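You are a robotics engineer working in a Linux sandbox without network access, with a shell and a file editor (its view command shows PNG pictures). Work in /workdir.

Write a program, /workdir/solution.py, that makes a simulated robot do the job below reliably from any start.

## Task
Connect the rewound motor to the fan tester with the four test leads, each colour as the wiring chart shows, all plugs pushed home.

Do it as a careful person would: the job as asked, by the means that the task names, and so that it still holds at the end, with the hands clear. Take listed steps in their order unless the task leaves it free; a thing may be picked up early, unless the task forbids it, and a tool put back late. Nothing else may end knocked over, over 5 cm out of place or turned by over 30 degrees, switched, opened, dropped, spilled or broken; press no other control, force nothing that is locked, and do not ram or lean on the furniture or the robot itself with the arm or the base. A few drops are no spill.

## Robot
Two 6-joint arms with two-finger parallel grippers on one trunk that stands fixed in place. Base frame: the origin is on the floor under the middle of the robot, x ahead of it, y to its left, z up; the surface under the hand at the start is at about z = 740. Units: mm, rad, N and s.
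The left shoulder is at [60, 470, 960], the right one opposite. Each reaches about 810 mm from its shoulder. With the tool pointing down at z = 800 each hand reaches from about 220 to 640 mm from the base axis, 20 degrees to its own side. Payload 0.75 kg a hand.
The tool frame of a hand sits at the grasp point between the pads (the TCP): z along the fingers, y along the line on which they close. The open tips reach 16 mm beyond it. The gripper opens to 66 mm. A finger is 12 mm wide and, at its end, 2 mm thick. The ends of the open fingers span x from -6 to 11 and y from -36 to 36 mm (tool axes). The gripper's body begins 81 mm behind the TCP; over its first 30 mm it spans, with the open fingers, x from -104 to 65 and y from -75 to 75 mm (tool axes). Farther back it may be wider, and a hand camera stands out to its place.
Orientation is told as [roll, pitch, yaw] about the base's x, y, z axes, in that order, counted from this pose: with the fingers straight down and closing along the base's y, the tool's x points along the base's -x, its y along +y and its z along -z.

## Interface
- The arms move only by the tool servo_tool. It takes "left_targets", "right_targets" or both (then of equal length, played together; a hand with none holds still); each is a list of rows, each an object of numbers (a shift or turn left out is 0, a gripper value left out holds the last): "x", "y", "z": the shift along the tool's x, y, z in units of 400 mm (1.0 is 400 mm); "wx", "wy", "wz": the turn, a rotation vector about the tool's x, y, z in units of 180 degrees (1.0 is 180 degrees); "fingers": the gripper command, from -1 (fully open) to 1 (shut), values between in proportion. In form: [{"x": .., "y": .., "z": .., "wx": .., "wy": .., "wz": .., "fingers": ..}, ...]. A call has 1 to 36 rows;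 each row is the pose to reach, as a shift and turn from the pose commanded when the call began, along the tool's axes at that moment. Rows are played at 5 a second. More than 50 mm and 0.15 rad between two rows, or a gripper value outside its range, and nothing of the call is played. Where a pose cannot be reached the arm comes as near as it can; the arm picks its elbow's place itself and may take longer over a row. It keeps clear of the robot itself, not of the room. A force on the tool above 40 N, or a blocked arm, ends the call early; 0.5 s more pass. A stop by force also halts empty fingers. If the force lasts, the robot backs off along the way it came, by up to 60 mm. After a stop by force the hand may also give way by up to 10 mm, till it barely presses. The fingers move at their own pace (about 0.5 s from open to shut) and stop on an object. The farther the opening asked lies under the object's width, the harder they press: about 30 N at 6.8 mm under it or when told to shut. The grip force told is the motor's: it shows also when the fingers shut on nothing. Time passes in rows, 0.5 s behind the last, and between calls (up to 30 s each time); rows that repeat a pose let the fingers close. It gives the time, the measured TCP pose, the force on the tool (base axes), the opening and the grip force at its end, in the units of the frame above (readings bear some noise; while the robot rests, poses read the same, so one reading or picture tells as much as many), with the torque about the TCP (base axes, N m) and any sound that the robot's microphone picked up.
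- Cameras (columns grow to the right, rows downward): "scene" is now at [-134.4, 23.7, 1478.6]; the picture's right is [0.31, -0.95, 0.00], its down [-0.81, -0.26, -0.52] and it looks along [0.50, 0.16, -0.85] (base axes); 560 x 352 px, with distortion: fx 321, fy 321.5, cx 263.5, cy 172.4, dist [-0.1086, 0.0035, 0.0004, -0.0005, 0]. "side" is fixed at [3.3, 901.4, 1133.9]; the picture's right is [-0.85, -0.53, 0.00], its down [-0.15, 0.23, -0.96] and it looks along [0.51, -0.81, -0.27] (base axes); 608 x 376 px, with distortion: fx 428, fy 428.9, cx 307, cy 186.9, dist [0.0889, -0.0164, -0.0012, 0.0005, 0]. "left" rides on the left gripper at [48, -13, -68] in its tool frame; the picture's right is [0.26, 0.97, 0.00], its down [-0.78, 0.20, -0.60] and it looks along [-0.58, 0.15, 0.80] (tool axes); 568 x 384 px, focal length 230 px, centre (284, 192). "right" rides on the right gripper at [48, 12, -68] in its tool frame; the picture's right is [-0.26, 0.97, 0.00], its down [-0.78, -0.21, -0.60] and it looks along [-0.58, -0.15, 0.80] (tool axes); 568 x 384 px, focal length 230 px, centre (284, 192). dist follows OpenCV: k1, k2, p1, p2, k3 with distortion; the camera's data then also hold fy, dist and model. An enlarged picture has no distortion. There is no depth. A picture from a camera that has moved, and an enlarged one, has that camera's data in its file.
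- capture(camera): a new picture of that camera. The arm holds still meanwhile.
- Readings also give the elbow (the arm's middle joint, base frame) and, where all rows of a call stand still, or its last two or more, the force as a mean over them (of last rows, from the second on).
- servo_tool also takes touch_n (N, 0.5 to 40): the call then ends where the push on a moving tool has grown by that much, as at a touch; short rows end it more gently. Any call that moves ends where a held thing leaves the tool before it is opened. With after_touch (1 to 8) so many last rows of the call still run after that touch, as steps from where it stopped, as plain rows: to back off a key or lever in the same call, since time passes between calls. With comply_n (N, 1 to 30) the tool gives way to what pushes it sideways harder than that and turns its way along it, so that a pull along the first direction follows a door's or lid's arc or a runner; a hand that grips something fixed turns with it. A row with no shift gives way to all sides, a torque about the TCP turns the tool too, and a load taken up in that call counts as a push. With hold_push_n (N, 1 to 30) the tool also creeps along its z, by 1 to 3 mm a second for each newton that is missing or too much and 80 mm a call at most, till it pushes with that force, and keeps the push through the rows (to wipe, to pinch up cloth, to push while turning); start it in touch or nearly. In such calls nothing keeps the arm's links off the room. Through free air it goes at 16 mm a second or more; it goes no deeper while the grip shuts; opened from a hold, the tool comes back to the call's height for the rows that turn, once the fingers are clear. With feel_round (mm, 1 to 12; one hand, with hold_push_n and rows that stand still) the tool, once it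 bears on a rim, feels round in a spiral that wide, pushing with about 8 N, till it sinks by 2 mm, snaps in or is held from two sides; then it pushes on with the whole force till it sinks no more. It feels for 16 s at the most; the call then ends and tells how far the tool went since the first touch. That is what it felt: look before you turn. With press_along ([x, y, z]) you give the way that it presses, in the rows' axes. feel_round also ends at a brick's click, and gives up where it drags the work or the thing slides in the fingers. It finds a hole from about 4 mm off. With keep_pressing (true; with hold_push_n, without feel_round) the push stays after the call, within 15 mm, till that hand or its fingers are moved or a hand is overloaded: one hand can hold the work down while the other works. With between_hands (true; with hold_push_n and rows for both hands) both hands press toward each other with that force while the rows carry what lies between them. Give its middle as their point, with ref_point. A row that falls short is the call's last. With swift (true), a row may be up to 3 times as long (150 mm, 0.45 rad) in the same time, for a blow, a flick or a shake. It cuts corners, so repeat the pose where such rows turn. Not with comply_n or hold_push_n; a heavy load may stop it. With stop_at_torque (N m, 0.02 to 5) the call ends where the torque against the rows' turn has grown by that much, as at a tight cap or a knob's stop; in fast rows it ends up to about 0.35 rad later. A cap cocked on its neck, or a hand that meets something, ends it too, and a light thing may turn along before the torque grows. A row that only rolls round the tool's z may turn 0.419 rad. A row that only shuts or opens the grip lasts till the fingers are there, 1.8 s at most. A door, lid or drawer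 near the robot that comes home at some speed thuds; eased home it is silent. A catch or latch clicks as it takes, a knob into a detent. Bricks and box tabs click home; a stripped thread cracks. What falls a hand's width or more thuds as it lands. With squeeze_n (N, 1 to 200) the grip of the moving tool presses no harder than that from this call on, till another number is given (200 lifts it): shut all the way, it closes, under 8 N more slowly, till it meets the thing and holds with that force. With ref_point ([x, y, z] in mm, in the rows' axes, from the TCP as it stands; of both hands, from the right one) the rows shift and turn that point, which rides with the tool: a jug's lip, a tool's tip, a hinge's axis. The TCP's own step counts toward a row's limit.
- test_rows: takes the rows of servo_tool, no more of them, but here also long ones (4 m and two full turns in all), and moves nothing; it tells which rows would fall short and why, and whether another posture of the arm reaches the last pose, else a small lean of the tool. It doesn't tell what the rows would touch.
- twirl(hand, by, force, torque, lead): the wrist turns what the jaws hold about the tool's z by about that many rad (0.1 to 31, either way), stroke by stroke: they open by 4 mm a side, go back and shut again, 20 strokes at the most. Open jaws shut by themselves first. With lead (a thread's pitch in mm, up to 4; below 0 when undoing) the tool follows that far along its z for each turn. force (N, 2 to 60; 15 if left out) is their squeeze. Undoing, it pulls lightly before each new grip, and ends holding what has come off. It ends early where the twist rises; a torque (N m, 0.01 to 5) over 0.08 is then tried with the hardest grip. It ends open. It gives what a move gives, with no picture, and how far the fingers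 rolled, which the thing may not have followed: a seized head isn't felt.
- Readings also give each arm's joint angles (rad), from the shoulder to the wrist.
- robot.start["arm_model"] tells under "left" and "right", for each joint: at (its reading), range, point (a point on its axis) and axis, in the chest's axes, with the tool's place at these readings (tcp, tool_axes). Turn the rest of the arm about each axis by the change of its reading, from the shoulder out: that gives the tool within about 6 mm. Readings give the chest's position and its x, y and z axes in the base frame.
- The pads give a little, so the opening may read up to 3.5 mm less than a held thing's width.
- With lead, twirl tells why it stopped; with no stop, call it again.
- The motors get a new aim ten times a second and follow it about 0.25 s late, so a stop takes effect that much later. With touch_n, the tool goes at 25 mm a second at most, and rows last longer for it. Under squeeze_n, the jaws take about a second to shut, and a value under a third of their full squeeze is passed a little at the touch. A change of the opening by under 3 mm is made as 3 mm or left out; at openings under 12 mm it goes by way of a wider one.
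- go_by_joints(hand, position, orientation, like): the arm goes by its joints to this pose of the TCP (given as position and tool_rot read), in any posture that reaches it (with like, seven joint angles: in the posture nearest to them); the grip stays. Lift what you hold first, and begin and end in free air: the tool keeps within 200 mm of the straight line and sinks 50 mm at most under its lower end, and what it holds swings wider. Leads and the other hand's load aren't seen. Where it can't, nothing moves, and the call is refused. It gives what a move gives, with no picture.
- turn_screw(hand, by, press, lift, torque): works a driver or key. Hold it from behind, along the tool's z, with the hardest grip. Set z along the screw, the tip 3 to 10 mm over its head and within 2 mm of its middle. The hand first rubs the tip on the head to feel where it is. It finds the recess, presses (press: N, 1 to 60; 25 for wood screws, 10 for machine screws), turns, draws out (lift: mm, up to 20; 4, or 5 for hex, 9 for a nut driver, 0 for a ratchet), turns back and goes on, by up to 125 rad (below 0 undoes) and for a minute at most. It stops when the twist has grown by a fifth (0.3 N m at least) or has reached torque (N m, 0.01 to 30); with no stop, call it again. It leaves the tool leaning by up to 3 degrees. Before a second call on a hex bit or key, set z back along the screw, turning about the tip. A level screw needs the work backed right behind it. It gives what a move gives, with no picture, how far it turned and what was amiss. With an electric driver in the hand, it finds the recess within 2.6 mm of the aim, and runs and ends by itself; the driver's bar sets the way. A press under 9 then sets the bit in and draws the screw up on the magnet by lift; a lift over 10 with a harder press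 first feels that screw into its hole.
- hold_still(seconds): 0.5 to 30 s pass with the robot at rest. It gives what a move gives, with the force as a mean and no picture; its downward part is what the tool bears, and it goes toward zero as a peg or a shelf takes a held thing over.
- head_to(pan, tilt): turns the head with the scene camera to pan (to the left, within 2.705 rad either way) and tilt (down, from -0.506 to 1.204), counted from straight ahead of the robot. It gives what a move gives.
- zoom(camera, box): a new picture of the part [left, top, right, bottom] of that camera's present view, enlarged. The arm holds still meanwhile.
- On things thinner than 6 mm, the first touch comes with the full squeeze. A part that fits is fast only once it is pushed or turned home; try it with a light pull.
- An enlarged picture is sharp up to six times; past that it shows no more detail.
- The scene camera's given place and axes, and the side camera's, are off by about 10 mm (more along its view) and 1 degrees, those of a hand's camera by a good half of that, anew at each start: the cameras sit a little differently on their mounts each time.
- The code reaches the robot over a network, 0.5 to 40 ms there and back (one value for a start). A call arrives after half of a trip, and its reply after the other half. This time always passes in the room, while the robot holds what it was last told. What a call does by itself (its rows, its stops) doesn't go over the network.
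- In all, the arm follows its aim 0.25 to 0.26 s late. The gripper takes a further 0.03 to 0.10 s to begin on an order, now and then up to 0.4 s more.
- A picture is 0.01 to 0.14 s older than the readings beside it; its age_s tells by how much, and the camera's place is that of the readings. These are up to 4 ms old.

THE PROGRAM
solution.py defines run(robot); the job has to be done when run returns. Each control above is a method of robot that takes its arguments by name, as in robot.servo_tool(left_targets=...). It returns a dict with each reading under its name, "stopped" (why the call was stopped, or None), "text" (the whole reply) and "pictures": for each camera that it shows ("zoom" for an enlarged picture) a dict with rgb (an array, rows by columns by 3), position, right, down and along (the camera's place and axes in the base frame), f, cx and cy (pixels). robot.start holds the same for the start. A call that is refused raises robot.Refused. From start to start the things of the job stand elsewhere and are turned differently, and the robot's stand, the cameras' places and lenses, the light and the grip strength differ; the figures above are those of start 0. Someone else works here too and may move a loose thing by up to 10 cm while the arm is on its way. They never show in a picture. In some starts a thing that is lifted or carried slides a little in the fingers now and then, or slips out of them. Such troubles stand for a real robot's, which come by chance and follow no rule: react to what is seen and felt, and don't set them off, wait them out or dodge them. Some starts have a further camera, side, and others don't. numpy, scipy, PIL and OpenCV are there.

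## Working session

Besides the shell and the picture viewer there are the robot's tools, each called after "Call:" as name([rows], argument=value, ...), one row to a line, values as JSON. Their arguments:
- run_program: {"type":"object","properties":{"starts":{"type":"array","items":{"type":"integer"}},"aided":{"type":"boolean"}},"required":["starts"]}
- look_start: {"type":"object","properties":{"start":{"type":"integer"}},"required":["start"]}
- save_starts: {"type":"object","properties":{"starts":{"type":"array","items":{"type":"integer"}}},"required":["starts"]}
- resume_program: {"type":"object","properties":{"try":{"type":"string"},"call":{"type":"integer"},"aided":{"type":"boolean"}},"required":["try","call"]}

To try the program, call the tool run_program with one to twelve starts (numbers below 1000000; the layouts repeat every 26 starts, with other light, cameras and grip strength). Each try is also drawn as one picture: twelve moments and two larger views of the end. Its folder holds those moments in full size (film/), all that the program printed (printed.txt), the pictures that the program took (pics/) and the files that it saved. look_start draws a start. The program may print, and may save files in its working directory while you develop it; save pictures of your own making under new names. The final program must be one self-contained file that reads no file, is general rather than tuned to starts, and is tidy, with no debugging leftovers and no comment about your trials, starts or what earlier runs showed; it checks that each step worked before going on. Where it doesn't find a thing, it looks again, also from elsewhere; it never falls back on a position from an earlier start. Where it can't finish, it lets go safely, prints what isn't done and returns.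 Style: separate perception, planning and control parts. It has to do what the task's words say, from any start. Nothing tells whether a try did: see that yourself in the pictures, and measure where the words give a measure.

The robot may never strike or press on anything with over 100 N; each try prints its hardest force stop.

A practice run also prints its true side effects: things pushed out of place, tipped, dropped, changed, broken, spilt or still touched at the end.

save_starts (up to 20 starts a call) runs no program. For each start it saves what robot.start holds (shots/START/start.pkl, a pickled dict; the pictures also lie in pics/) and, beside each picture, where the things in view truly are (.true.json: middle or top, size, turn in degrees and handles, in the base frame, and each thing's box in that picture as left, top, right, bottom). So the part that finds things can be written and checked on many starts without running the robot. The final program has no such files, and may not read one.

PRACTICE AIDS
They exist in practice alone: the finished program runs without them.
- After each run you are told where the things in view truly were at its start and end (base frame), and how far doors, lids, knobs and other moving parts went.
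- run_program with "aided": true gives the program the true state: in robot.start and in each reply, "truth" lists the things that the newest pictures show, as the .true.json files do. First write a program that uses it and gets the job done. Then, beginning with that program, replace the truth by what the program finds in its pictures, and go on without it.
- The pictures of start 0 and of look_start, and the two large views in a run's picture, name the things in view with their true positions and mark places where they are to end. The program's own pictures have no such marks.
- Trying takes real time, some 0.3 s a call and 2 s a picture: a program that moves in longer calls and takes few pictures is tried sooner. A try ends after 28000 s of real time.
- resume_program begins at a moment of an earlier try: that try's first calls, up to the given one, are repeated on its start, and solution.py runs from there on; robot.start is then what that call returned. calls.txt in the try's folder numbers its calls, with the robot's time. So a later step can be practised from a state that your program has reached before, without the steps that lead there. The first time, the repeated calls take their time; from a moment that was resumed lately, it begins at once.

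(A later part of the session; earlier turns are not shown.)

```bash
cd /workdir/dev; cat src/e_chart.py src/h_kin.py src/i_plan.py
```

```text
# =================================================================================================
# Perception: the wiring chart
# =================================================================================================

def ink_colour(passed):
    """The name of an ink that lets this share of the paper's red, green and blue through."""
    red, green, blue = passed
    if max(passed) - min(passed) < 0.15:
        return "black"
    return "blue" if blue > red else "yellow" if green - blue > red - green else "red"


def find_chart_bars(view, middle):
    """The chart's coloured bars about an upright plane through a point, or None.

    Returns each colour's left and right end in that plane, which need not be the board's own.
    """
    plane = Pose(middle) @ face_points(np.arange(-560.0, 561), np.arange(-200.0, 261))
    image = blurred(view.warp(view.rgb, plane), 0.8)
    paper = cv2.morphologyEx(image, cv2.MORPH_CLOSE, np.ones((45, 1))) + 1
    passed = image / paper
    ink = (passed.min(2) < 0.68) & (paper.min(2) > 0.6 * paper.max(2)) & (paper.min(2) > 60)
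    labels, _ = ndimage.label(ndimage.binary_opening(ink, np.ones((5, 21))))
    bars = {colour: [] for colour in COLOURS}
    for index, (_, span) in enumerate(ndimage.find_objects(labels), 1):
        if 130 < span.stop - span.start < 300:
            rows, columns = np.nonzero(labels == index)
            line = np.polyfit(columns, rows, 1)
            if np.std(rows - np.polyval(line, columns)) < 4.5:
                ends = [plane[0, x] - (0, 0, np.polyval(line, x)) for x in (span.start, span.stop - 1)]
                bars[ink_colour(np.median(passed[rows, columns], 0))].append(np.array(ends))

    def unevenness(stack):
        steps = np.diff(sorted(stack, key=lambda bar: bar[0, 2]), axis=0)
        return np.abs(steps - steps.mean(0)).max()

    stack = min(itertools.product(*bars.values()), key=unevenness, default=None)
    return dict(zip(COLOURS, stack)) if stack and unevenness(stack) < 12 else None


def word_shape(patch):
    """The word amid a patch, brought to a standard place and size."""
    ink = np.abs(patch - np.median(np.r_[patch[0], patch[-1], patch[:, 0], patch[:, -1]]))
    strength = np.percentile(ink, 97) + 1e-3
    labels, _ = ndimage.label(ink > 0.45 * strength)
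    rim = np.r_[labels[0], labels[-1], labels[:, 0], labels[:, -1], 0]
    rows, columns = np.nonzero(~np.isin(labels, rim))
    if len(rows) < 20:
        return np.zeros(48 * 24)
    places = grid(np.linspace(-2.1, 2.1, 48), np.linspace(-2.0, 2.0, 24))
    places = places * (columns.std(), rows.std()) + (columns.mean(), rows.mean())
    shape = blurred(sample(ink.astype(np.float32), places).reshape(48, 24), 1.0).ravel()
    return unit(shape - shape.mean())


def chart_words(view, bars, end):
    """The shapes of the words at the left (0) or right (1) ends of the bars, in COLOURS' order."""
    rows = sorted(COLOURS, key=lambda colour: -bars[colour][0, 2])
    ends = view.project(np.concatenate([bars[colour] for colour in rows]))
    to_picture = cv2.findHomography(grid(range(4), (0, 1)), ends)[0]
    box = grid(np.linspace(-0.345, 0.345, 48), np.linspace(-0.195, 0.195, 86)).reshape(48, 86, 2)
    boxes = [box + (rows.index(colour), 1.235 if end else -0.235) for colour in COLOURS]
    return np.array([word_shape(sample(view.rgb[..., 1], cv2.perspectiveTransform(box, to_picture)))
                     for box in boxes])


def socket_words(view, pose):
    """The shapes of the words printed above a panel's sockets."""
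    patch = face_points(np.arange(-22, 22, 0.4), np.arange(11, 32, 0.4))
    return np.array([word_shape(view.warp(view.rgb[..., 1], pose @ (patch + (0, y, 0)))) for y in SOCKET_Y])


def match_words(on_chart, on_panel):
    """Each colour's socket by the likeness of the words, or None if that is in doubt."""
    likeness = on_chart @ on_panel.T
    ranked = sorted((likeness[range(4), order].sum(), order) for order in itertools.permutations(range(4)))
    (second, _), (best, order) = ranked[-2:]
    return dict(zip(COLOURS, order)) if best > 2.2 and best - second > 0.15 else None

# =================================================================================================
# Planning: the arms' kinematics
# =================================================================================================

SHOULDERS = {"left": np.array([60.0, 470.0, 960.0]), "right": np.array([60.0, -470.0, 960.0])}
UPPER_ARM, FOREARM, HAND_LENGTH = 305.8, 300.0, 200.0
JOINT_SLACK = np.array([0.008, 0.028, 0.02, 0.022, 0.012, 0.03])
JOINT_STIFFNESS = np.array([60e3, 250e3, 270e3, 25e3, 70e3, 10e3])


def joint_angles(side, pose):
    """Waist, upper arm's lean, elbow, forearm roll, wrist bend and wrist roll for a tool pose.

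    Where the wrist lies out of reach, the arm is told as stretched toward it.
    """
    x, y, z = pose.position - HAND_LENGTH * pose.axes[:, 2] - SHOULDERS[side]
    span, waist, slope = np.linalg.norm((x, y, z)), np.arctan2(y, x), np.arctan2(np.hypot(x, y), z)
    raised, dropped = (np.arccos(np.clip((a * a + span * span - b * b) / (2 * a * span), -1, 1))
                       for a, b in ((UPPER_ARM, FOREARM), (FOREARM, UPPER_ARM)))
    hand = turn("zy", waist, slope + dropped).T @ pose.axes
    return np.array([waist, slope - raised, raised + dropped, np.arctan2(hand[1, 2], hand[0, 2]),
                     np.arccos(np.clip(hand[2, 2], -1, 1)), np.arctan2(hand[2, 1], -hand[2, 0])])


def arm_frames(side, joints):
    """The poses of elbow, wrist and tool at these joint angles."""
    waist, lean, elbow, *hand = joints
    upper = Pose(SHOULDERS[side], turn("zy", waist, lean)) @ Pose((0, 0, UPPER_ARM), turn("y", elbow))
    wrist = upper @ Pose((0, 0, FOREARM), turn("zyz", *hand))
    return upper, wrist, wrist @ Pose((0, 0, HAND_LENGTH))


def jacobian(side, pose):
    """How the tool's position and its turn about the base's axes change with each joint."""
    joints = joint_angles(side, pose)
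    here = arm_frames(side, joints)[2]
    steps = np.array([here.step_to(arm_frames(side, joints + nudge)[2]) for nudge in np.eye(6) * 1e-5]) / 1e-5
    return np.r_[here.axes @ steps.T[:3], here.axes @ steps.T[3:]]

# =================================================================================================
# Planning: grasps, approaches and routes
# =================================================================================================

TILTS = np.array([20, 25, 30, 15, 35]) * DEG
ROLLS = np.arange(-40, 41, 5) * DEG
SKEWS = np.array([0, -15, 15, -30, 30]) * DEG
SOCKET_OPENING = 24.0


@dataclass
class Box:
    """An obstacle, by its lowest and highest corner in a pose's frame."""
    pose: Pose
    low: tuple
    high: tuple

    @property
    def corners(self):
        return self.pose @ grid(*zip(self.low, self.high))

    def distance(self, points):
        """How near the points come; below 0 if one is inside."""
        local = self.pose.inverse @ points
        beyond = np.maximum(self.low - local, local - self.high)
        return (np.linalg.norm(np.maximum(beyond, 0), axis=-1) + np.minimum(beyond.max(-1), 0)).min()


ROBOT_DECK = Box(Pose(), (-400, -700, 0), (172, 700, 833))


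def obstacles(panels):
    """The robot's deck, the instruments and the plugs that stand in them."""
    boxes, foot = [ROBOT_DECK], BENCH_Z - SOCKET_Z
    for panel in panels:
        boxes += [Box(panel.pose, (near, -half, foot), (far, half, foot + top))
                  for near, far, half, top in INSTRUMENT_BLOCKS[panel.name]]
        boxes += [Box(panel.pose, (-42, SOCKET_Y[k] - 7, -7), (0, SOCKET_Y[k] + 7, 7)) for k in panel.plugs]
    return boxes


def block(low, high):
    """Points that fill a box, about 14 mm apart."""
    return grid(*[np.linspace(a, b, int((b - a) / 14) + 2) for a, b in zip(low, high)])


def hand_points(side):
    """Points that fill the fingers, and the rest of a hand with its cameras, in the tool frame."""
    fingers = [finger_corners(sign, SOCKET_OPENING, back) for sign in (1, -1) for back in range(15, 100, 14)]
    camera = Pose((48, -13 if side == "left" else 13, -68), turn("y", -37 * DEG))
    body = [block((-36, -76, -112), (36, 76, -81)), block((-104, -24, -140), (65, 24, -94)),
            block((-32, -32, -225), (32, 32, -112)), camera @ block((-22, -26, -28), (22, 26, 2))]
    return np.concatenate(fingers), np.concatenate(body)


HAND_POINTS = {side: hand_points(side) for side in SIDES}


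def clearance(side, tool, boxes):
    """How far the hand and forearm keep from the boxes and from what lies on the bench.

    The fingers, which the camera guides, count as farther off than they are.
    """
    elbow, wrist, _ = arm_frames(side, joint_angles(side, tool))
    forearm = np.linspace(wrist.position, elbow.position, 12)
    fingers, body = (tool @ points for points in HAND_POINTS[side])
    return min(body[:, 2].min() - BENCH_Z - 6,
               *(min(box.distance(fingers) + 6, box.distance(body), box.distance(forearm) - 35) for box in boxes))


def strain(side, tool):
    """0 for a pose well within the arm's joint ranges, rising to infinity at their ends."""
    waist, lean, elbow, forearm_roll, bend, wrist_roll = joint_angles(side, tool)
    room = np.array([elbow - 0.33, 1.39 - lean, 2.8 - elbow, bend - 0.15, 2.15 - bend,
                     2.4 - abs(forearm_roll), 2.98 - abs(wrist_roll), 1.9 - abs(waist)])
    return np.inf if room.min() < 0 else (ramp(room, 0.3, 0) ** 2).sum() * 3


def risk(side, tools, boxes):
    """The cost of working at these tool poses: infinite if one can't be reached or collides."""
    cost = max(strain(side, tool) for tool in tools)
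    if cost == np.inf:
        return cost
    gap = min(clearance(side, tool, boxes) for tool in tools)
    return np.inf if gap < 5 else cost + 8 * ramp(gap, 26, 5) ** 2


def cheapest(options):
    """Of the (cost, choice) pairs the one with the least cost; (infinity, None) if there is none."""
    return min(options, key=lambda option: option[0], default=(np.inf, None))


@dataclass
class Grasp:
    """How a hand takes a lying plug: leaning back over the cable (tilt), aside (roll), and askew."""
    side: str
    tilt: float
    roll: float = 0.0
    skew: float = 0.0

    @property
    def opening(self):
        return 23.0 + 16 * abs(np.sin(self.skew)) + 10 * abs(np.sin(self.roll))

    def tool(self, plug, above=0.0):
        """The tool's pose with the open fingers astride the plug, or this far above that."""
        tips = (-1.0, 0, above - 3.0 + self.opening / 2 * abs(np.sin(self.roll)))
        lean = turn("zxy", self.skew, self.roll, -self.tilt) @ TOOL_DOWN
        return plug @ Pose(tips, lean) @ Pose((0, 0, -FINGER_END))

    def standoff(self, plug):
        """The tool's pose for a first look at the plug."""
        return self.tool(plug, 40.0) @ Pose((0, 0, -85))

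    @property
    def held(self):
        """The plug's pose in the tool frame once the fingers have closed and squared it up."""
        return Grasp(self.side, self.tilt).tool(Pose()).inverse


def lookout(face, socket, roll):
    """The pose of a held plug from which the hand's camera sees the whole row of sockets."""
    return facing(face, socket, roll, 40.0, 95.0)


def plan_insertion(side, held, face, socket, boxes):
    """The best roll about the pin for bringing a plug so held into a socket: (cost, roll)."""
    options = []
    for roll in sorted(ROLLS, key=abs):
        cost = (roll / (30 * DEG)) ** 2
        if cost < cheapest(options)[0]:
            plugs = [facing(face, socket, roll, gap) for gap in (-PIN_LENGTH - 2, 15)] + [lookout(face, socket, roll)]
            options.append((cost + risk(side, [plug @ held.inverse for plug in plugs], boxes), roll))
    return cheapest(options)


def plan_grasp(side, tilt, plug, boxes):
    """The best way for a hand to take a lying plug at this tilt: (cost, grasp)."""
    options = []
    for cost, roll, skew in sorted(((roll / (20 * DEG)) ** 2 + (skew / (14 * DEG)) ** 2, roll, skew)
                                   for roll, skew in grid(ROLLS, SKEWS)):
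        if cost < cheapest(options)[0]:
            grasp = Grasp(side, tilt, roll, skew)
            tools = [grasp.tool(plug), grasp.tool(plug, 30), grasp.tool(plug, 60), grasp.standoff(plug)]
            options.append((cost + risk(side, tools, boxes), grasp))
    return cheapest(options)


def plan_connection(plug, face, socket, boxes):
    """The best grasp with which a lying plug can be brought into a socket: (cost, grasp)."""
    options = []
    for tilt, side in itertools.product(TILTS, SIDES):
        cost = ((tilt - TILTS[0]) / (8 * DEG)) ** 2
        cost += plan_insertion(side, Grasp(side, tilt).held, face, socket, boxes)[0]
        if cost < cheapest(options)[0]:
            grasp_cost, grasp = plan_grasp(side, tilt, plug, boxes)
            options.append((cost + grasp_cost, grasp))
    return cheapest(options)


def plan_layover(side, held, face, socket, boxes, taken):
    """A place clear of the taken ones to lay a held plug, from where it can go to its socket."""
    near = facing(face, socket, 0.0, 110.0).position[:2]
    places = grid(np.arange(290, 460, 40), np.arange(-200, 401, 40), np.array([0, -45, 45, -90, 90]) * DEG)
    for x, y, heading in sorted(places, key=lambda at: np.linalg.norm(at[:2] - near) + 40 * abs(at[2])):
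        plug = level_pose(x, y, PLUG_Z, heading)
        tools = [plug.shifted((0, 0, above)) @ held.inverse for above in (0, 50)]
        if (all(np.linalg.norm(plug.position - other) > 60 for other in taken) and risk(side, tools, boxes) < 2
                and plan_connection(plug, face, socket, boxes)[0] < 8):
            return plug
    return None


def joint_path(side, poses):
    """Tool poses at short steps while the joints go evenly from each of these poses to the next."""
    path = []
    for first, second in itertools.pairwise(joint_angles(side, pose) for pose in poses):
        count = int(np.abs(second - first) @ (16, 14, 10, 7, 8, 6)) + 1
        path += [arm_frames(side, joints)[2] for joints in np.linspace(first, second, count + 1)[1:]]
    return path


def plan_route(side, start, goal, boxes):
    """Tool poses that lead to a goal round the boxes, by the least detour up and toward the robot."""
    wanted = min(45.0, *(clearance(side, pose, boxes) - 2 for pose in (start, goal)))
    floor = min(start.position[2], goal.position[2], BENCH_Z + 100) - 5
    detours = grid((0, 60, 130), (0, 60, 130), (0, 60, 120))
    routes = []
    for rise, descent, back in sorted(detours, key=lambda detour: detour @ (1, 1, 1.2)):
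        vias = [start.shifted((0, 0, rise)), goal.shifted((0, 0, descent))]
        if back:
            middle = joint_path(side, vias)
            vias.insert(1, middle[len(middle) // 2].shifted((-back, 0, 0)))
        if all(strain(side, via) < np.inf or via.position.tolist() == end.position.tolist()
               for via, end in zip(vias, (start, start, goal) if back else (start, goal))):
            path = joint_path(side, [start, *vias, goal])
            lack = max(max(wanted - clearance(side, pose, boxes), floor - pose.position[2]) for pose in path)
            routes.append((lack, path))
            if lack <= 0:
                break
    return cheapest(routes)[1]
```

```bash
cd /workdir/dev; cat src/m_arm.py src/p_skills.py
```

```text
# =================================================================================================
# Control: cameras and arms
# =================================================================================================

class Setback(Exception):
    """A step did not work out."""


def cube(centre, half):
    return centre + grid(*[(-half, half)] * 3)


def zoom_on(robot, name, present, points):
    """An enlarged picture of the part of a camera's present view that holds the points."""
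    pixels = np.clip(present.project(points), 0, present.size)
    low, high = pixels.min(0), pixels.max(0)
    extent = present.size * np.clip(((high - low) / present.size).max(), 1 / 6, 1.0)
    corner = np.clip((low + high - extent) / 2, 0, present.size - extent)
    return robot.zoom(camera=name, box=[int(v) for v in np.r_[corner, corner + extent]])["pictures"]["zoom"]


class Head:
    """The head with the scene camera."""

    def __init__(self, robot):
        self.robot, self.angles, self.present = robot, None, None

    def aim(self, pan, tilt):
        if self.angles != (pan, tilt):
            self.robot.head_to(pan=pan, tilt=tilt)
            self.angles, self.present = (pan, tilt), View(self.robot.capture(camera="scene")["pictures"]["scene"])

    def look(self, points):
        """A view enlarged about the points."""
        return View(zoom_on(self.robot, "scene", self.present, points))


class Arm:
    """One arm with its gripper and camera. Every move is counted from the measured pose.

    The hand is truly turned a few degrees from its reading; twist holds that turn as last seen.
    """

    def __init__(self, robot, side):
        self.robot, self.side, self.twist, self.snaps = robot, side, Pose(), 0
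        self.read(robot.start)
        self.lens = robot.start["pictures"][side]
        self.mount = self.stated_mount = self.reading.inverse @ View(self.lens).camera

    @property
    def pose(self):
        return self.reading @ self.twist

    def read(self, reply):
        axes = Rotation.from_euler("xyz", reply[f"{self.side}_tool_rot"]).as_matrix() @ TOOL_DOWN
        self.reading = Pose(reply[f"{self.side}_position"], axes)
        self.opening = reply[f"{self.side}_grip_width"]
        self.force = np.array(reply[f"{self.side}_contact_force"], float)
        self.snaps += any(line.startswith("heard") and "snap" in line for line in reply["text"].splitlines())
        for line in reply["text"].splitlines():  #DBG
            if line.startswith("heard"): log("  ", line)  #DBG
        if reply.get("stopped"): log("   stopped:", reply["stopped"][:160])  #DBG

    def calibrate(self):
        """Find where the hand's camera truly sits, from the open fingers. Tells if that worked."""
        picture = self.robot.capture(camera=self.side)["pictures"][self.side]
        mount, share = calibrate_hand_camera(picture, View(picture).camera @ self.stated_mount.inverse, self.opening)
        log("calibrate", self.side, share)  #DBG
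        if share > 0.8:
            self.mount = mount
        return share > 0.8

    def true_up(self, seen, axes):
        """Correct the twist so that a thing seen at this pose gets its known axes; returns its pose."""
        relative = self.pose.inverse @ seen
        self.twist = Pose(axes=self.reading.axes.T @ axes @ relative.axes.T)
        return self.pose @ relative

    def look(self, points=None):
        """A view from the hand's camera: all of it, or enlarged about the points."""
        if points is None:
            picture = self.robot.capture(camera=self.side)["pictures"][self.side]
        else:
            picture = zoom_on(self.robot, self.side, View(self.lens, self.pose @ self.mount), points)
        self.reading = View(picture).camera @ self.stated_mount.inverse
        return View(picture, self.pose @ self.mount, self.pose, self.opening)

    def play(self, poses, opening=None, stride=40.0, **options):
        """Pass through the poses in rows no longer than the stride. Returns why it stopped, or None."""
        poses = [pose @ self.twist.inverse for pose in poses]
        while poses:
            rows, last = [], self.reading
            while poses and len(rows) < 36:
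                step = last.step_to(poses[0])
                parts = np.ceil(max(np.linalg.norm(step[:3]) / stride, np.linalg.norm(step[3:]) / 0.13))
                last = last.stepped(step / parts) if parts > 1 else poses.pop(0)
                row = self.reading.step_to(last) / np.repeat((400, np.pi), 3)
                rows.append(dict(zip(("x", "y", "z", "wx", "wy", "wz"), row.tolist())))
                if opening is not None:
                    rows[-1]["fingers"] = float(np.clip(1 - opening / 33, -1, 1))
            reply = self.robot.servo_tool(**{f"{self.side}_targets": rows}, **options)
            self.read(reply)
            if reply["stopped"] or (poses and np.linalg.norm(self.reading.step_to(last)[:3]) > 60):
                return reply["stopped"] or "the arm fell short"
        return None

    def go(self, *poses, **options):
        """Pass through the poses in free air."""
        stopped = self.play(poses, **options)
        if stopped:
            raise Setback(f"the {self.side} arm was stopped: {stopped}")

    def settle(self, goal, tolerance, tries=3):
        """Go to a near pose, and nudge the soft joints on till the readings agree with it."""
        for _ in range(tries):
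            step = self.pose.step_to(goal)
            if np.linalg.norm(step[:3]) < tolerance and np.linalg.norm(step[3:]) < 0.02:
                break
            self.go(goal, stride=15.0)

    def grip(self, opening):
        return self.play([self.pose] * 4, opening)

    def edge_to(self, goal, onward):
        """Go to a near pose so that every joint comes in from the side that a move onward needs.

        The joints' friction then holds them all back alike each time, and they go on without slack.
        """
        joints = joint_angles(self.side, goal @ self.twist.inverse)
        lead = wrapped(joint_angles(self.side, goal.shifted(4 * onward) @ self.twist.inverse) - joints)
        run_up = lead + np.where(lead < 0, -1, 1) * JOINT_SLACK
        self.go(*[arm_frames(self.side, joints - part * run_up)[2] @ self.twist for part in (1, 1, 0.5, 0.15, 0)])

    def wind(self, turns):
        """Move the joints' aims on by these angles."""
        return self.play([arm_frames(self.side, joint_angles(self.side, self.reading) + turns)[2] @ self.twist])

    def give(self, force, point):
        """The angles by which the soft joints give when the hand exerts a force at a point."""
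        wrench = np.r_[force, np.cross(point - self.reading.position, force)]
        return jacobian(self.side, self.reading).T @ wrench / JOINT_STIFFNESS

# =================================================================================================
# Control: taking a plug and putting it into a socket
# =================================================================================================

def holds_plug(arm):
    return BODY_WIDTH - 4 < arm.opening < BODY_WIDTH + 1.5


def sight_plug(arm, colour, expected):
    """The plug near its expected pose, as the hand's camera sees it."""
    view = arm.look(cube(expected.position, 60))
    found = find_plugs(view, colour, expected.position[:2], (70, 70))
    log("sight", [(s, p.position - expected.position, wrapped(p.heading - expected.heading) / DEG) for s, p in found])  #DBG
    for score, plug in found:
        if (score > 0.9 and np.linalg.norm(plug.position - expected.position) < 45
                and abs(wrapped(plug.heading - expected.heading)) < 25 * DEG):
            return plug
    raise Setback(f"the {colour} plug is not where it was seen")


def refit_plug(arm, colour, plug, first=False):
    """The lying plug's pose from a close look."""
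    view = arm.look(cube(plug.position, 20))
    spread = (10, 10, 8, 0.05, 0.05, 0.2) if first else (4, 4, 3, 0.05, 0.05, 0.05)
    fit = fit_plug(view, colour, level_pose(*plug.position, plug.heading), spread, (4, 2, 1, 1))
    log("refit", fit.pose.position, Rotation.from_matrix(fit.pose.axes).as_euler("ZXY") / DEG, fit.share, fit.count)  #DBG
    dbg(view, "plug", plugpts(view, fit.pose))  #DBG
    return level_pose(*fit.pose.position, fit.pose.heading) if fit.share > 0.35 else plug


def take_plug(arm, colour, grasp, expected):
    """From the grasp's standoff, pick the plug up. Returns its pose in the tool frame."""
    plug = refit_plug(arm, colour, sight_plug(arm, colour, expected), first=True)
    arm.settle(grasp.tool(plug, 55), 4.0, 2)
    plug = refit_plug(arm, colour, plug, first=True)
    for _ in range(3):
        arm.settle(grasp.tool(plug, 26), 2.0)
        plug = refit_plug(arm, colour, plug)
        arm.settle(grasp.tool(plug, 13), 1.5)
        arm.play([grasp.tool(plug, -8)], stride=4.0, touch_n=4)
        plug = refit_plug(arm, colour, plug)
        along, aside, above = (arm.pose @ (0, 0, FINGER_END) - grasp.tool(plug) @ (0, 0, FINGER_END)) @ plug.axes
        log("astride", along, aside, above, arm.force)  #DBG
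        if abs(along) < 4.5 and abs(aside) < 4.5 and above < 4:
            break
        arm.go(arm.pose.shifted((0, 0, 26)), stride=10.0)
    else:
        raise Setback(f"the fingers did not get astride the {colour} plug")
    held = grasp.held.stepped((-along, 0, -above, 0, 0, 0))
    sink = 1.0 + (grasp.opening - BODY_WIDTH) / 2 * abs(np.sin(grasp.roll))
    arm.play([arm.pose.shifted((0, 0, -sink * part)) for part in (0.3, 0.6, 1, 1)], 0.0)
    log("width", arm.opening, arm.force)  #DBG
    if not holds_plug(arm):
        arm.grip(grasp.opening)
        raise Setback(f"the fingers did not close on the {colour} plug alone")
    arm.go(arm.pose.shifted((0, 0, 25)), arm.pose.shifted((0, 0, 70) - 25 * plug.axes[:, 0]), stride=15.0)
    return refit_held(arm, colour, held)[0]


def refit_held(arm, colour, held):
    """The held plug's pose in the tool frame from a close look, and that view."""
    view = arm.look(cube(arm.pose @ held @ (8, 0, 0), 16))
    fit = fit_held_plug(view, colour, held)
    log("held", fmt(held.step_to(fit.pose)), "abs", fmt(Grasp("left", 20 * DEG).held.step_to(fit.pose)), fit.share, fit.count)  #DBG
    dbg(view, "held", plugpts(view, arm.pose @ fit.pose))  #DBG
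    if not holds_plug(arm) or fit.count < 20 or fit.share < 0.4:
        raise Setback(f"the {colour} plug does not sit well in the fingers")
    return fit.pose, view


class Insertion:
    """Brings a held plug from the lookout into its socket.

    face is the panel's pose as this hand sees it, which is some millimetres from the head's.
    """

    def __init__(self, arm, colour, held, panel, socket, roll):
        self.arm, self.colour, self.held = arm, colour, held
        self.panel, self.socket, self.roll = panel, socket, roll
        self.face, self.bias = panel.pose, np.zeros(3)

    @property
    def inward(self):
        return self.face.axes[:, 0]

    @property
    def tip(self):
        """The pin's tip from the middle of the hole's mouth, in the panel's axes."""
        return self.face.inverse @ self.arm.pose @ self.held @ (PIN_TIP, 0, 0) - (0, SOCKET_Y[self.socket], 0) + self.bias

    def tool_at(self, gap):
        return facing(self.face @ Pose(-self.bias), self.socket, self.roll, gap) @ self.held.inverse

    def run(self):
        snaps = self.arm.snaps
        self.sight_panel()
        self.arm.settle(self.tool_at(15), 4.0, 2)
        self.measure()
        for _ in range(5):
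            self.line_up()
            if self.enter():
                break
        else:
            raise Setback(f"the {self.colour} plug did not find its socket")
        for slant in (0.6, 0.9):
            if self.arm.snaps == snaps:
                self.press(slant)
        self.measure()
        log("RESULT", self.colour, self.panel.name, "snap", self.arm.snaps - snaps, "tip", self.tip)  #DBG
        self.arm.grip(SOCKET_OPENING)
        self.panel.plugs[self.socket] = self.colour
        log("opened", self.tip, self.arm.force)  #DBG
        self.arm.go(self.arm.pose @ Pose((0, 0, -70)), stride=15.0)
        self.arm.look(cube(facing(self.face, self.socket, 0, -PIN_LENGTH).position, 25))  #DBG

    def sight_panel(self):
        view = self.arm.look(self.face @ grid((0,), (-125, 125), (-40, 55)))
        hide_plug(view, self.arm.pose @ self.held)
        likeness, face = match_face(view, self.panel, self.face, (100, 36))
        hide_standing_plugs(view, face, self.panel.plugs)
        fit = fit_sockets([view], face, (20, 20, 20, 0.1, 0.1, 0.1), (3, 2, 1, 1), self.face)
        dbg(view, "high", ringpts(fit.pose))  #DBG
        log("lookout", likeness, fmt(self.face.step_to(fit.pose)), fit.share, fit.count)  #DBG
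        if likeness < 0.5 or fit.share < 0.4:
            raise Setback(f"the {self.panel.name}'s sockets are not where they were seen")
        self.face = self.arm.true_up(fit.pose, self.face.axes)
        log("twist", fmt(Pose().step_to(self.arm.twist)))  #DBG

    def measure(self):
        """Look at the plug and the sockets anew."""
        wide = self.arm.look(self.face @ grid((0,), (-85, 85), (-15, 15)))
        self.held, close = refit_held(self.arm, self.colour, self.held)
        for view in (wide, close):
            hide_plug(view, self.arm.pose @ self.held)
            hide_standing_plugs(view, self.face, self.panel.plugs)
        fit = fit_sockets([close, wide], self.face, (4, 4, 4, 0.015, 0.015, 0.015), (6, 4, 2, 1, 1))
        dbg(close, "near", ringpts(fit.pose) + plugpts(close, self.arm.pose @ self.held)); dbg(wide, "wide", ringpts(fit.pose))  #DBG
        log("measure", fmt(self.face.step_to(fit.pose)), fit.share, fit.count)  #DBG
        if fit.share < 0.35:
            raise Setback(f"the {self.panel.name}'s sockets are out of sight")
        self.face = fit.pose
        log("  tip", self.tip)  #DBG

    def line_up(self):
        """Bring the pin just before the hole."""
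        for _ in range(3):
            for attempt in range(4):
                self.arm.edge_to(self.tool_at(5), self.inward)
                log("  edge", self.tip, self.tool_at(5).step_to(self.arm.pose)[3:] / DEG)  #DBG
                if np.linalg.norm(self.tip[1:]) < 0.6:
                    break
            self.measure()
            if np.linalg.norm(self.tip[1:]) < 1.0:
                break

    def enter(self):
        """Move the pin in gently. If it meets the face instead, learn from where, and draw back."""
        self.arm.play([self.tool_at(0), self.tool_at(-10)], stride=2.5)
        log("entered?", self.tip, self.arm.force @ self.face.axes)  #DBG
        self.measure()
        if self.tip[0] > 4:
            return True
        sight = (self.arm.pose @ self.held @ (PIN_TIP, 0, 0) - self.arm.pose @ self.arm.mount.position) @ self.face.axes
        self.bias -= sight * np.clip(self.tip[0], -3, 3) / sight[0]
        log("MISSED, bias", self.bias, self.tip)  #DBG
        self.arm.go(self.arm.pose.shifted(-16 * self.inward), stride=8.0)
        return False

    def press(self, slant):
        """Push harder by steps till the plug snaps home, then let the arm go slack.

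        The push slants downward, which holds the light instrument fast on the bench.
        """
        arm, snaps = self.arm, self.arm.snaps
        start, wound = joint_angles(arm.side, arm.reading), np.zeros(6)
        for force in range(2, 36, 2):
            turns = arm.give(2 * (self.inward - (0, 0, slant)), arm.pose @ self.held.position)
            stopped = arm.wind(turns)
            wound += turns
            log("  press", force, self.tip, arm.force @ self.face.axes)  #DBG
            if stopped:
                return
            if arm.snaps > snaps or self.tip[0] > PIN_LENGTH + 8:
                break
        arm.wind(joint_angles(arm.side, arm.reading) - start - wound)
        log("  slack", self.tip, arm.force @ self.face.axes)  #DBG
```

```bash
cd /workdir/dev; cat src/t_job.py dbg.py; cat ehead.py e0.py e6.py
```

```text
# =================================================================================================
# The job
# =================================================================================================

HEAD_AIMS = ((0.08, 0.8), (0.45, 0.75), (-0.3, 0.75))
PARKING = {side: Pose((320, 540 * sign, 1000), TOOL_DOWN) for side, sign in zip(SIDES, (1, -1))}
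HAND_STATIONS = (("left", 230, 420), ("left", 230, 200), ("left", 330, 60),
                 ("right", 230, -330), ("right", 230, -120), ("right", 330, -200))
BENCH_MIDDLE, BENCH_EXTENT = (420, 90), (250, 560)
LEAD_REACH = 450.0


class Job:
    """What is known of the bench, and the steps that connect the leads."""

    def __init__(self, robot):
        self.head = Head(robot)
        self.arms = {side: Arm(robot, side) for side in SIDES}
        self.panels = {}
        self.sockets = {}

    @property
    def boxes(self):
        return obstacles(self.panels.values())

    def run(self):
        self.get_ready()
        self.find_panels()
        self.read_chart()
        for colour in sorted(COLOURS, key=self.sockets["tester"].get):
            self.connect_lead(colour)

    # ---- moving about

    def travel(self, arm, goal, **options):
        arm.go(*plan_route(arm.side, arm.pose, goal, self.boxes), **options)

    def park(self, arm):
        if np.linalg.norm(arm.pose.position - PARKING[arm.side].position) > 40:
            self.travel(arm, PARKING[arm.side])

    def get_ready(self):
        """Calibrate each hand's camera over the bare bench, and clear the head's view."""
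        for arm, sign in zip(self.arms.values(), (1, -1)):
            for x, y in ((360, 400), (300, 300), (380, 500)):
                self.travel(arm, Pose((x, y * sign, 950), TOOL_DOWN), opening=66.0)
                if arm.calibrate():
                    break
            self.park(arm)

    # ---- looking

    def cameras(self):
        """Cameras to search with, one after another; each is brought into place first."""
        self.head.aim(*HEAD_AIMS[0])
        yield self.head
        for side, x, y in HAND_STATIONS:
            for other in self.arms.values():
                if other.side != side:
                    self.park(other)
            self.travel(self.arms[side], Pose((x, y, 950), TOOL_DOWN), opening=66.0)
            yield self.arms[side]
        self.park(self.arms[side])
        for aim in HEAD_AIMS[1:]:
            self.head.aim(*aim)
            yield self.head

    def find_panels(self):
        for camera in self.cameras():
            for y in (80, 280, -120):
                view = camera.look(grid((380, 660), (y - 190, y + 190), (SOCKET_Z,)))
                for score, face in find_socket_rows(view, (520, y), (190, 230)):
                    if all(np.linalg.norm(face.position - p.pose.position) > 100 for p in self.panels.values()):
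                        close = camera.look(face @ grid((0,), (-120, 120), (-30, 45)))
                        for _, face in find_socket_rows(close, face.position[:2], (40, 130)):
                            panel = describe_panel(close, fit_upright(close, face))
                            self.panels.setdefault(panel.name, panel)
                            log("panel", panel.name, score, panel.pose.position, panel.pose.heading / DEG)  #DBG
                if len(self.panels) == 2:
                    return
        raise Setback("the motor's and the tester's sockets were not both found")

    def read_chart(self):
        middle = np.mean([panel.pose.position for panel in self.panels.values()], 0) + (260, 0, 150)
        for camera in self.cameras():
            bars = find_chart_bars(camera.look(middle + grid((0,), (-450, 450), (-180, 220))), middle)
            if bars:
                view = camera.look(np.concatenate([cube(end, 115) * (0, 1, 1) + (middle[0], 0, 0)
                                                   for bar in bars.values() for end in bar]))
                bars = find_chart_bars(view, middle)
            if bars:
                self.sockets = {name: match_words(chart_words(view, bars, end), self.panels[name].words)
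                                for end, name in enumerate(("motor", "tester"))}
                log("chart", self.sockets)  #DBG
                if all(self.sockets.values()):
                    return
        raise Setback("the wiring chart could not be read")

    def track_panel(self, panel):
        """Look with the head whether an instrument has moved. Tells if it was seen."""
        self.head.aim(*HEAD_AIMS[0])
        view = self.head.look(panel.pose @ grid((0,), (-200, 200), (-125, 140)))
        likeness, face = match_face(view, panel, panel.pose, (115, 125))
        log("track", panel.name, likeness, fmt(panel.pose.step_to(stood_on_bench(view, face))))  #DBG
        if likeness > 0.6:
            face = stood_on_bench(view, face)
            hide_standing_plugs(view, face, panel.plugs)
            moved = panel.pose.step_to(face)
            if np.linalg.norm(moved[:3]) > 4 or abs(moved[5]) > 2 * DEG:
                panel.pose = fit_upright(view, face)
        return likeness > 0.6

    def find_lying_plugs(self, colour):
        """The poses of this colour's plugs on the bench, from the first camera that sees any."""
        for camera in self.cameras():
            tiles = [grid((190, 620), (y - 270, y + 270), (PLUG_Z,)) for y in (320, -130)]
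            found = []
            for view in map(camera.look, tiles if camera is self.head else [None]):
                for box in self.boxes[1:]:
                    view.hide(box.corners, 0)
                found += find_plugs(view, colour, BENCH_MIDDLE, BENCH_EXTENT)
            log("lying", colour, [(s, p.position[:2], p.heading / DEG) for s, p in best_apart(found, 0.8)])  #DBG
            found = best_apart(found, 1.03 if colour == "black" else 0.9)
            if found:
                return [plug for _, plug in found]
        raise Setback(f"no loose {colour} plug was found")

    # ---- connecting

    def open_panels(self, colour):
        return [panel for panel in self.panels.values() if colour not in panel.plugs.values()]

    def connect_lead(self, colour):
        for _ in range(8):
            if not self.open_panels(colour):
                return
            try:
                self.connect_plug(colour)
            except Setback as setback:
                print(f"Setback: {setback}.")
                for arm in self.arms.values():  #DBG
                    arm.grip(26); arm.play([arm.pose @ Pose((0, 0, -70))])  #DBG
            for arm in self.arms.values():
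                self.park(arm)

    def choose(self, colour):
        """The plug to take next, its panel and the grasp."""
        panels = self.open_panels(colour)
        plugs, options = self.find_lying_plugs(colour)[:len(panels)], []
        for plug, panel in itertools.product(plugs, panels):
            socket = self.sockets[panel.name][colour]
            cost, grasp = plan_connection(plug, panel.pose, socket, self.boxes)
            for other in panels:
                cost += 100 * ((panel.pose.position - other.pose.position) @ plug.axes[:, 0] < 0)
            for other in plugs:
                if other is not plug:
                    span = np.linalg.norm(facing(panel.pose, socket, 0, 15).position - other.position)
                    cost += 0.05 * max(span - LEAD_REACH, 0)
            options.append((cost, (plug, panel, grasp)))
        cost, choice = cheapest(options)
        log("CHOICE", colour, choice[1].name, cost, choice[2] and (choice[2].side, choice[2].tilt / DEG, choice[2].roll / DEG, choice[2].skew / DEG))  #DBG
        if cost == np.inf:
            raise Setback(f"the {colour} plug is out of reach")
        return choice

    def connect_plug(self, colour):
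        for panel in self.panels.values():
            self.track_panel(panel)
        plug, panel, grasp = self.choose(colour)
        arm, socket = self.arms[grasp.side], self.sockets[panel.name][colour]
        for other in self.arms.values():
            if other is not arm:
                self.park(other)
        self.travel(arm, grasp.standoff(plug), opening=grasp.opening)
        held = take_plug(arm, colour, grasp, plug)
        self.track_panel(panel)
        cost, roll = plan_insertion(arm.side, held, panel.pose, socket, self.boxes)
        log("insertion", cost, roll / DEG)  #DBG
        if cost == np.inf:
            raise Setback(f"the {colour} plug can't be brought to its socket as it is held")
        self.travel(arm, lookout(panel.pose, socket, roll) @ held.inverse, stride=25.0)
        Insertion(arm, colour, held, panel, socket, roll).run()


def run(robot):
    Job(robot).run()

np.set_printoptions(precision=1,suppress=True,linewidth=250)
LOG=[]
def _f(x):
    if isinstance(x,(float,np.floating)): return f"{x:.2f}"
    if isinstance(x,(list,tuple)): return "("+" ".join(_f(y) for y in x)+")"
    return str(x)
def log(*a):
    with open('log.txt','a') as f: f.write(" ".join(_f(x) for x in a)+"\n")
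def fmt(s): return f"{s[:3]}{s[3:]/DEG}"
N=[0]
def dbg(view,name,clouds):
    im=view.rgb.astype(np.uint8).copy()
    for pts in clouds:
        for p in np.clip(view.project(pts),-999,9999): cv2.circle(im,(int(round(p[0]*16)),int(round(p[1]*16))),8,(0,255,0),-1,shift=4)
    N[0]+=1; cv2.imwrite(f"d{N[0]:03d}_{name}.jpg",im[:,:,::-1],[cv2.IMWRITE_JPEG_QUALITY,92]); log(f"      d{N[0]:03d}_{name}") if name in('plug','near','high') else None
def plugpts(view,pose): return [pose@convex_outline(view,pose,c,2.0)[0] for c in (PLUG_BODY,PLUG_PIN,PLUG_SLEEVE)]
def ringpts(pose): return [pose@(circle(r,n)+(0,y,0)) for y in SOCKET_Y for r,n in ((RING_RADIUS,24),(HOLE_RADIUS,8))]
_print=print
def print(*a): _print(*a); log("PRINT",*a)

def things(r):
    t=r['truth']; return t['things'] if isinstance(t,dict) else t
class Bare(Arm):
    def __init__(s,robot,side):
        s.robot,s.side,s.twist,s.snaps=robot,side,Pose(),0; s.read(robot.start)
    def read(s,r): Arm.read(s,r); s.reply=r
def truth(robot,side,colour):
    T=things(robot.capture(camera=side))
    return [(t['name'][:9],t['centre'],t['yaw']) for t in T if t['name'] in('rewound motor','fan tester') or (t['name']==colour+' test plug' and t['centre'][2]>770)]
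SIDE,COL,HEAD,INST,POINT='left','black',15*DEG,'rewound motor',35; DOWN=lambda F:0.5*F
def run(robot):
    a=Bare(robot,SIDE); A=turn('z',HEAD); n=A[:,0]; p0=a.pose
    def off(): return (a.pose@(0,0,13)-p0@(0,0,13))@A
    def show(tag): _print(tag,off(),Rotation.from_matrix(a.pose.axes@p0.axes.T).as_rotvec()@A/DEG,'F',np.round(a.force@A),a.snaps,(a.reply['stopped'] or '')[30:60])
    def tr(): _print([(t['centre'],t['yaw'],t['tilt']) for t in things(robot.capture(camera=SIDE)) if t['name']==INST or t['name']==COL+' test plug' and t['centre'][2]>770])
    sent=joint_angles(SIDE,p0)
    def push(f,point):
        nonlocal sent
        want=joint_angles(SIDE,p0.shifted(n*min(off()[0],11)))+a.give(f,a.pose@(0,0,13)+n*(point-13))
        st=a.wind(want-sent); sent=want; return st
    for F in np.arange(2,24,1.5):
        st=push(F*n-(0,0,DOWN(F)),POINT); show(F)
        if st or a.snaps or off()[0]>15: break
    tr()
```

```bash
cd /workdir/runs; ls; grep -n "RESULT\|entered\|MISSED\|CHOICE\|heard\|PRINT" 017_start1/log.txt | cut -c1-170 | head -70; sed -n 1,75p 017_start1/log.txt | cut -c1-170
```

```text
002_start0
003_start0
004_start0
005_start1
005_start10
005_start11
005_start12
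005_start2
005_start3
005_start4
005_start5
005_start6
005_start7
005_start8
005_start9
006_start0
006_start7
007_start3
008_start3
009_start3
010_start3
011_start3
012_start3
013_start3
014_start3
015_start3
016_start3
017_start1
018_start1
019_start1
020_start1
021_start1
022_start1
023_start1
9:CHOICE black motor 2.10 (left 20.00 0.00 0.00)
40:entered? [ 5.3 -0.3 -1.9] [-10.3  10.5   4.1]
73:RESULT black motor snap 0 tip [13.9 -0.4 -1.4]
78:CHOICE black tester 2.47 (right 25.00 0.00 0.00)
80:PRINT Setback: the black plug is not where it was seen.
84:CHOICE black tester 2.47 (right 25.00 0.00 0.00)
86:PRINT Setback: the black plug is not where it was seen.
90:CHOICE black tester 2.47 (right 25.00 0.00 0.00)
92:PRINT Setback: the black plug is not where it was seen.
96:CHOICE black tester 2.47 (right 25.00 0.00 0.00)
98:PRINT Setback: the black plug is not where it was seen.
102:CHOICE black tester 2.47 (right 25.00 0.00 0.00)
104:PRINT Setback: the black plug is not where it was seen.
108:CHOICE black tester 2.47 (right 25.00 0.00 0.00)
110:PRINT Setback: the black plug is not where it was seen.
114:CHOICE black tester 2.47 (right 25.00 0.00 0.00)
116:PRINT Setback: the black plug is not where it was seen.
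120:CHOICE blue tester 2.67 (right 25.00 10.00 0.00)
150:entered? [1.2 4.2 0.4] [-10.8 -12.5   3.5]
155:MISSED, bias [-1.5  0.1  0.6] [0.  4.6 1.6]
169:entered? [ 3.9 -0.3 -0.9] [-10.2 -13.4   4.1]
198:RESULT blue tester snap 0 tip [10.2  0.1 -0.2]
203:CHOICE blue motor 2.79 (left 20.00 -5.00 0.00)
216:PRINT Setback: the fingers did not close on the blue plug alone.
220:CHOICE blue motor 3.69 (left 20.00 -10.00 -15.00)
261:entered? [ 5.1 -0.8 -1.6] [-8.9 12.   4.2]
274:   heard: snap
281:RESULT blue motor snap 1 tip [13.3 -0.1 -1. ]
286:CHOICE yellow tester 3.05 (right 25.00 -10.00 0.00)
310:PRINT Setback: the fingers did not get astride the yellow plug.
314:CHOICE yellow tester 3.05 (right 25.00 -10.00 0.00)
338:PRINT Setback: the fingers did not get astride the yellow plug.
342:CHOICE yellow tester 3.10 (right 25.00 -10.00 0.00)
366:PRINT Setback: the fingers did not get astride the yellow plug.
370:CHOICE yellow tester 3.05 (right 25.00 -10.00 0.00)
394:PRINT Setback: the fingers did not get astride the yellow plug.
398:CHOICE yellow tester 3.00 (right 25.00 -10.00 0.00)
422:PRINT Setback: the fingers did not get astride the yellow plug.
426:CHOICE yellow tester 3.05 (right 25.00 -10.00 0.00)
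457:entered? [ 2.2  1.9 -1.9] [-11.1 -13.1   4. ]
462:MISSED, bias [-2.7  0.2  1.3] [ 0.   1.6 -0.4]
469:entered? [ 0.6  1.  -2.3] [-17.2 -16.9   9.6]
474:MISSED, bias [-2.3  0.2  1.1] [ 0.   1.  -1.4]
489:entered? [ 4.2  0.7 -0.9] [-12.9 -13.4   6.5]
520:RESULT yellow tester snap 0 tip [ 8.5  0.4 -0. ]
525:CHOICE yellow motor 4.80 (left 20.00 -5.00 0.00)
556:entered? [ 5.1 -1.5 -1.3] [-9.  10.   3.2]
566:   heard: snap
573:RESULT yellow motor snap 1 tip [15.  -0.6 -1. ]
578:CHOICE red tester 2.49 (right 25.00 5.00 0.00)
606:entered? [ 5.5  0.1 -1.7] [-10.   -9.8   3.8]
618:   heard: snap
625:RESULT red tester snap 1 tip [14.7  0.1 -1.1]
630:CHOICE red motor 2.16 (left 20.00 -5.00 0.00)
683:entered? [ 6.7 -0.3 -1.6] [-8.2  7.5  3.6]
720:RESULT red motor snap 0 tip [14.  -0.6 -1.6]
calibrate left 0.91
calibrate right 0.87
panel motor 0.97 [476.9 168.  788.5] 14.73
panel tester 0.99 [457.9 -58.  788.5] -1.24
chart {'motor': {'black': 1, 'blue': 2, 'yellow': 3, 'red': 0}, 'tester': {'black': 0, 'blue': 1, 'yellow': 2, 'red': 3}}
track motor 0.99 [0. 0. 0.][0. 0. 0.]
track tester 0.99 [ 0. -0.  0.][ 0.  0. -0.]
lying black ((1.26 [318.5 350. ] 84.00) (1.21 [ 316.5 -151.5] -88.50))
CHOICE black motor 2.10 (left 20.00 0.00 0.00)
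sight ((1.21 [-2.5 23.5  0. ] 5.00))
refit [316.4 375.4 742. ] [89.8  0.4  0.3] 1.00 164
      d001_plug
refit [318.7 375.8 743.1] [90.4  2.1 -0.5] 0.99 168
      d002_plug
refit [319.  377.2 742.9] [90.4  2.6 -0.8] 0.91 140
      d003_plug
   stopped: stopped in row 5 (left hand): the force on the tool changed by as much as was asked; the commanded pose now lies on the row's line, as far along as the tool g
refit [319.2 378.9 743.6] [90.1  1.6 -1. ] 0.68 90
      d004_plug
astride -0.40 1.12 2.04 [ 0.8 -0.7  2.4]
width 11.90 [ 3.2 -3.3  5.5]
held [-3.   0.2  2.2][-0.   0.8 -0. ] abs [-2.6  0.2  0.2][-0.   0.8 -0. ] 1.00 61
track motor 0.99 [0. 0. 0.][0. 0. 0.]
insertion 3.23 0.00
      d006_high
lookout 0.93 [14.  16.6 -0.8][-0.8  2.1  1.4] 1.00 208
twist [0. 0. 0.][-0.2 -2.1  1.6]
held [ 0.1 -0.  -0.4][ 0.  -0.6 -0. ] abs [-2.5  0.1 -0.2][-0.   0.2 -0. ] 0.90 57
      d008_near
measure [-0.8  0.4 -1.9][ 0.1 -0.2  0.2] 0.95 162
  tip [-12.9  -1.8   1.9]
  edge [-8.5  2.8 -2.8] [-0.3  0.3  0.2]
  edge [-5.3  0.8 -0.8] [-0.3 -0.2 -0.1]
  edge [-4.6  0.2  0.9] [0.4 0.2 0.1]
  edge [-5.  -0.2 -0.4] [-0.2 -0.2 -0.1]
held [-0.1 -0.1  0.2][0. 0. 0.] abs [-2.6  0.1 -0. ][ 0.   0.2 -0. ] 0.94 60
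      d011_near
measure [ 0.2 -0.1  0.7][-0.1 -0.2  0.1] 0.97 161
  tip [-5.3  0.2 -0.8]
entered? [ 5.3 -0.3 -1.9] [-10.3  10.5   4.1]
held [-0. -0.  0.][0. 0. 0.] abs [-2.6  0.   0. ][0.  0.2 0. ] 0.94 59
      d014_near
measure [-0.  -0.  -0.4][-0.1 -0.1 -0.1] 0.97 155
  tip [ 5.1 -0.  -1.5]
  press 2 [ 6.1 -0.5 -1.6] [-11.2   8.5   5.5]
  press 4 [ 8.7 -0.4 -1.5] [-9.   4.4  2.8]
  press 6 [ 9.3 -0.2 -1.6] [-14.6   9.1   6.3]
  press 8 [10.4 -0.3 -2. ] [-14.7   6.3   7.5]
  press 10 [10.9 -0.3 -2. ] [-17.9   7.2   8.2]
  press 12 [11.4 -0.3 -2. ] [-21.1   8.7   8.5]
  press 14 [12.4 -0.3 -2.2] [-21.    4.6   8.4]
  press 16 [13.4 -0.3 -2. ] [-20.    1.7   9.7]
  press 18 [13.8 -0.2 -2.1] [-23.7   3.1  11.2]
  press 20 [14.  -0.2 -2.3] [-29.3   7.1  12.2]
   stopped: stopped in row 1 (left hand): the arm was blocked; the commanded pose is now the measured one
  press 22 [13.6 -0.7 -1.8] [-0.4 -0.4  5. ]
  press 2 [13.6 -0.7 -1.8] [-3.1 -1.3  4.8]
  press 4 [13.6 -0.6 -1.8] [-5. -1.  5.]
  press 6 [13.7 -0.5 -1.9] [-9.   1.   5.7]
  press 8 [13.9 -0.6 -2. ] [-9.4 -2.3 11. ]
  press 10 [14.  -0.4 -2. ] [-13.8   0.8   7.8]
  press 12 [14.  -0.5 -2. ] [-16.    0.2  10.8]
  press 14 [14.1 -0.4 -2.2] [-20.9   4.4  12.9]
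  press 16 [14.2 -0.5 -2.2] [-23.    2.4  14.9]
  press 18 [14.3 -0.5 -2.3] [-25.6   3.5  17.6]
  press 20 [14.7 -0.5 -2.3] [-26.    1.   18.4]
   stopped: stopped in row 1 (left hand): the arm was blocked; the commanded pose is now the measured one
  press 22 [14.1 -0.7 -1.7] [-0.8  0.   6.2]
held [-0.1 -0.  -0.1][ 0.  -0.3  0. ] abs [-2.8  0.  -0.1][ 0.  -0.   0.1] 0.83 55
      d017_near
measure [ 0.4 -0.  -0.1][-0.  -0.2  0. ] 0.97 188
  tip [13.9 -0.4 -1.4]
RESULT black motor snap 0 tip [13.9 -0.4 -1.4]
opened [13.6 -0.9 -1.7] [ 1.6 -2.6 -0.2]
track motor 0.99 [0. 0. 0.][ 0.  0. -0.]
```

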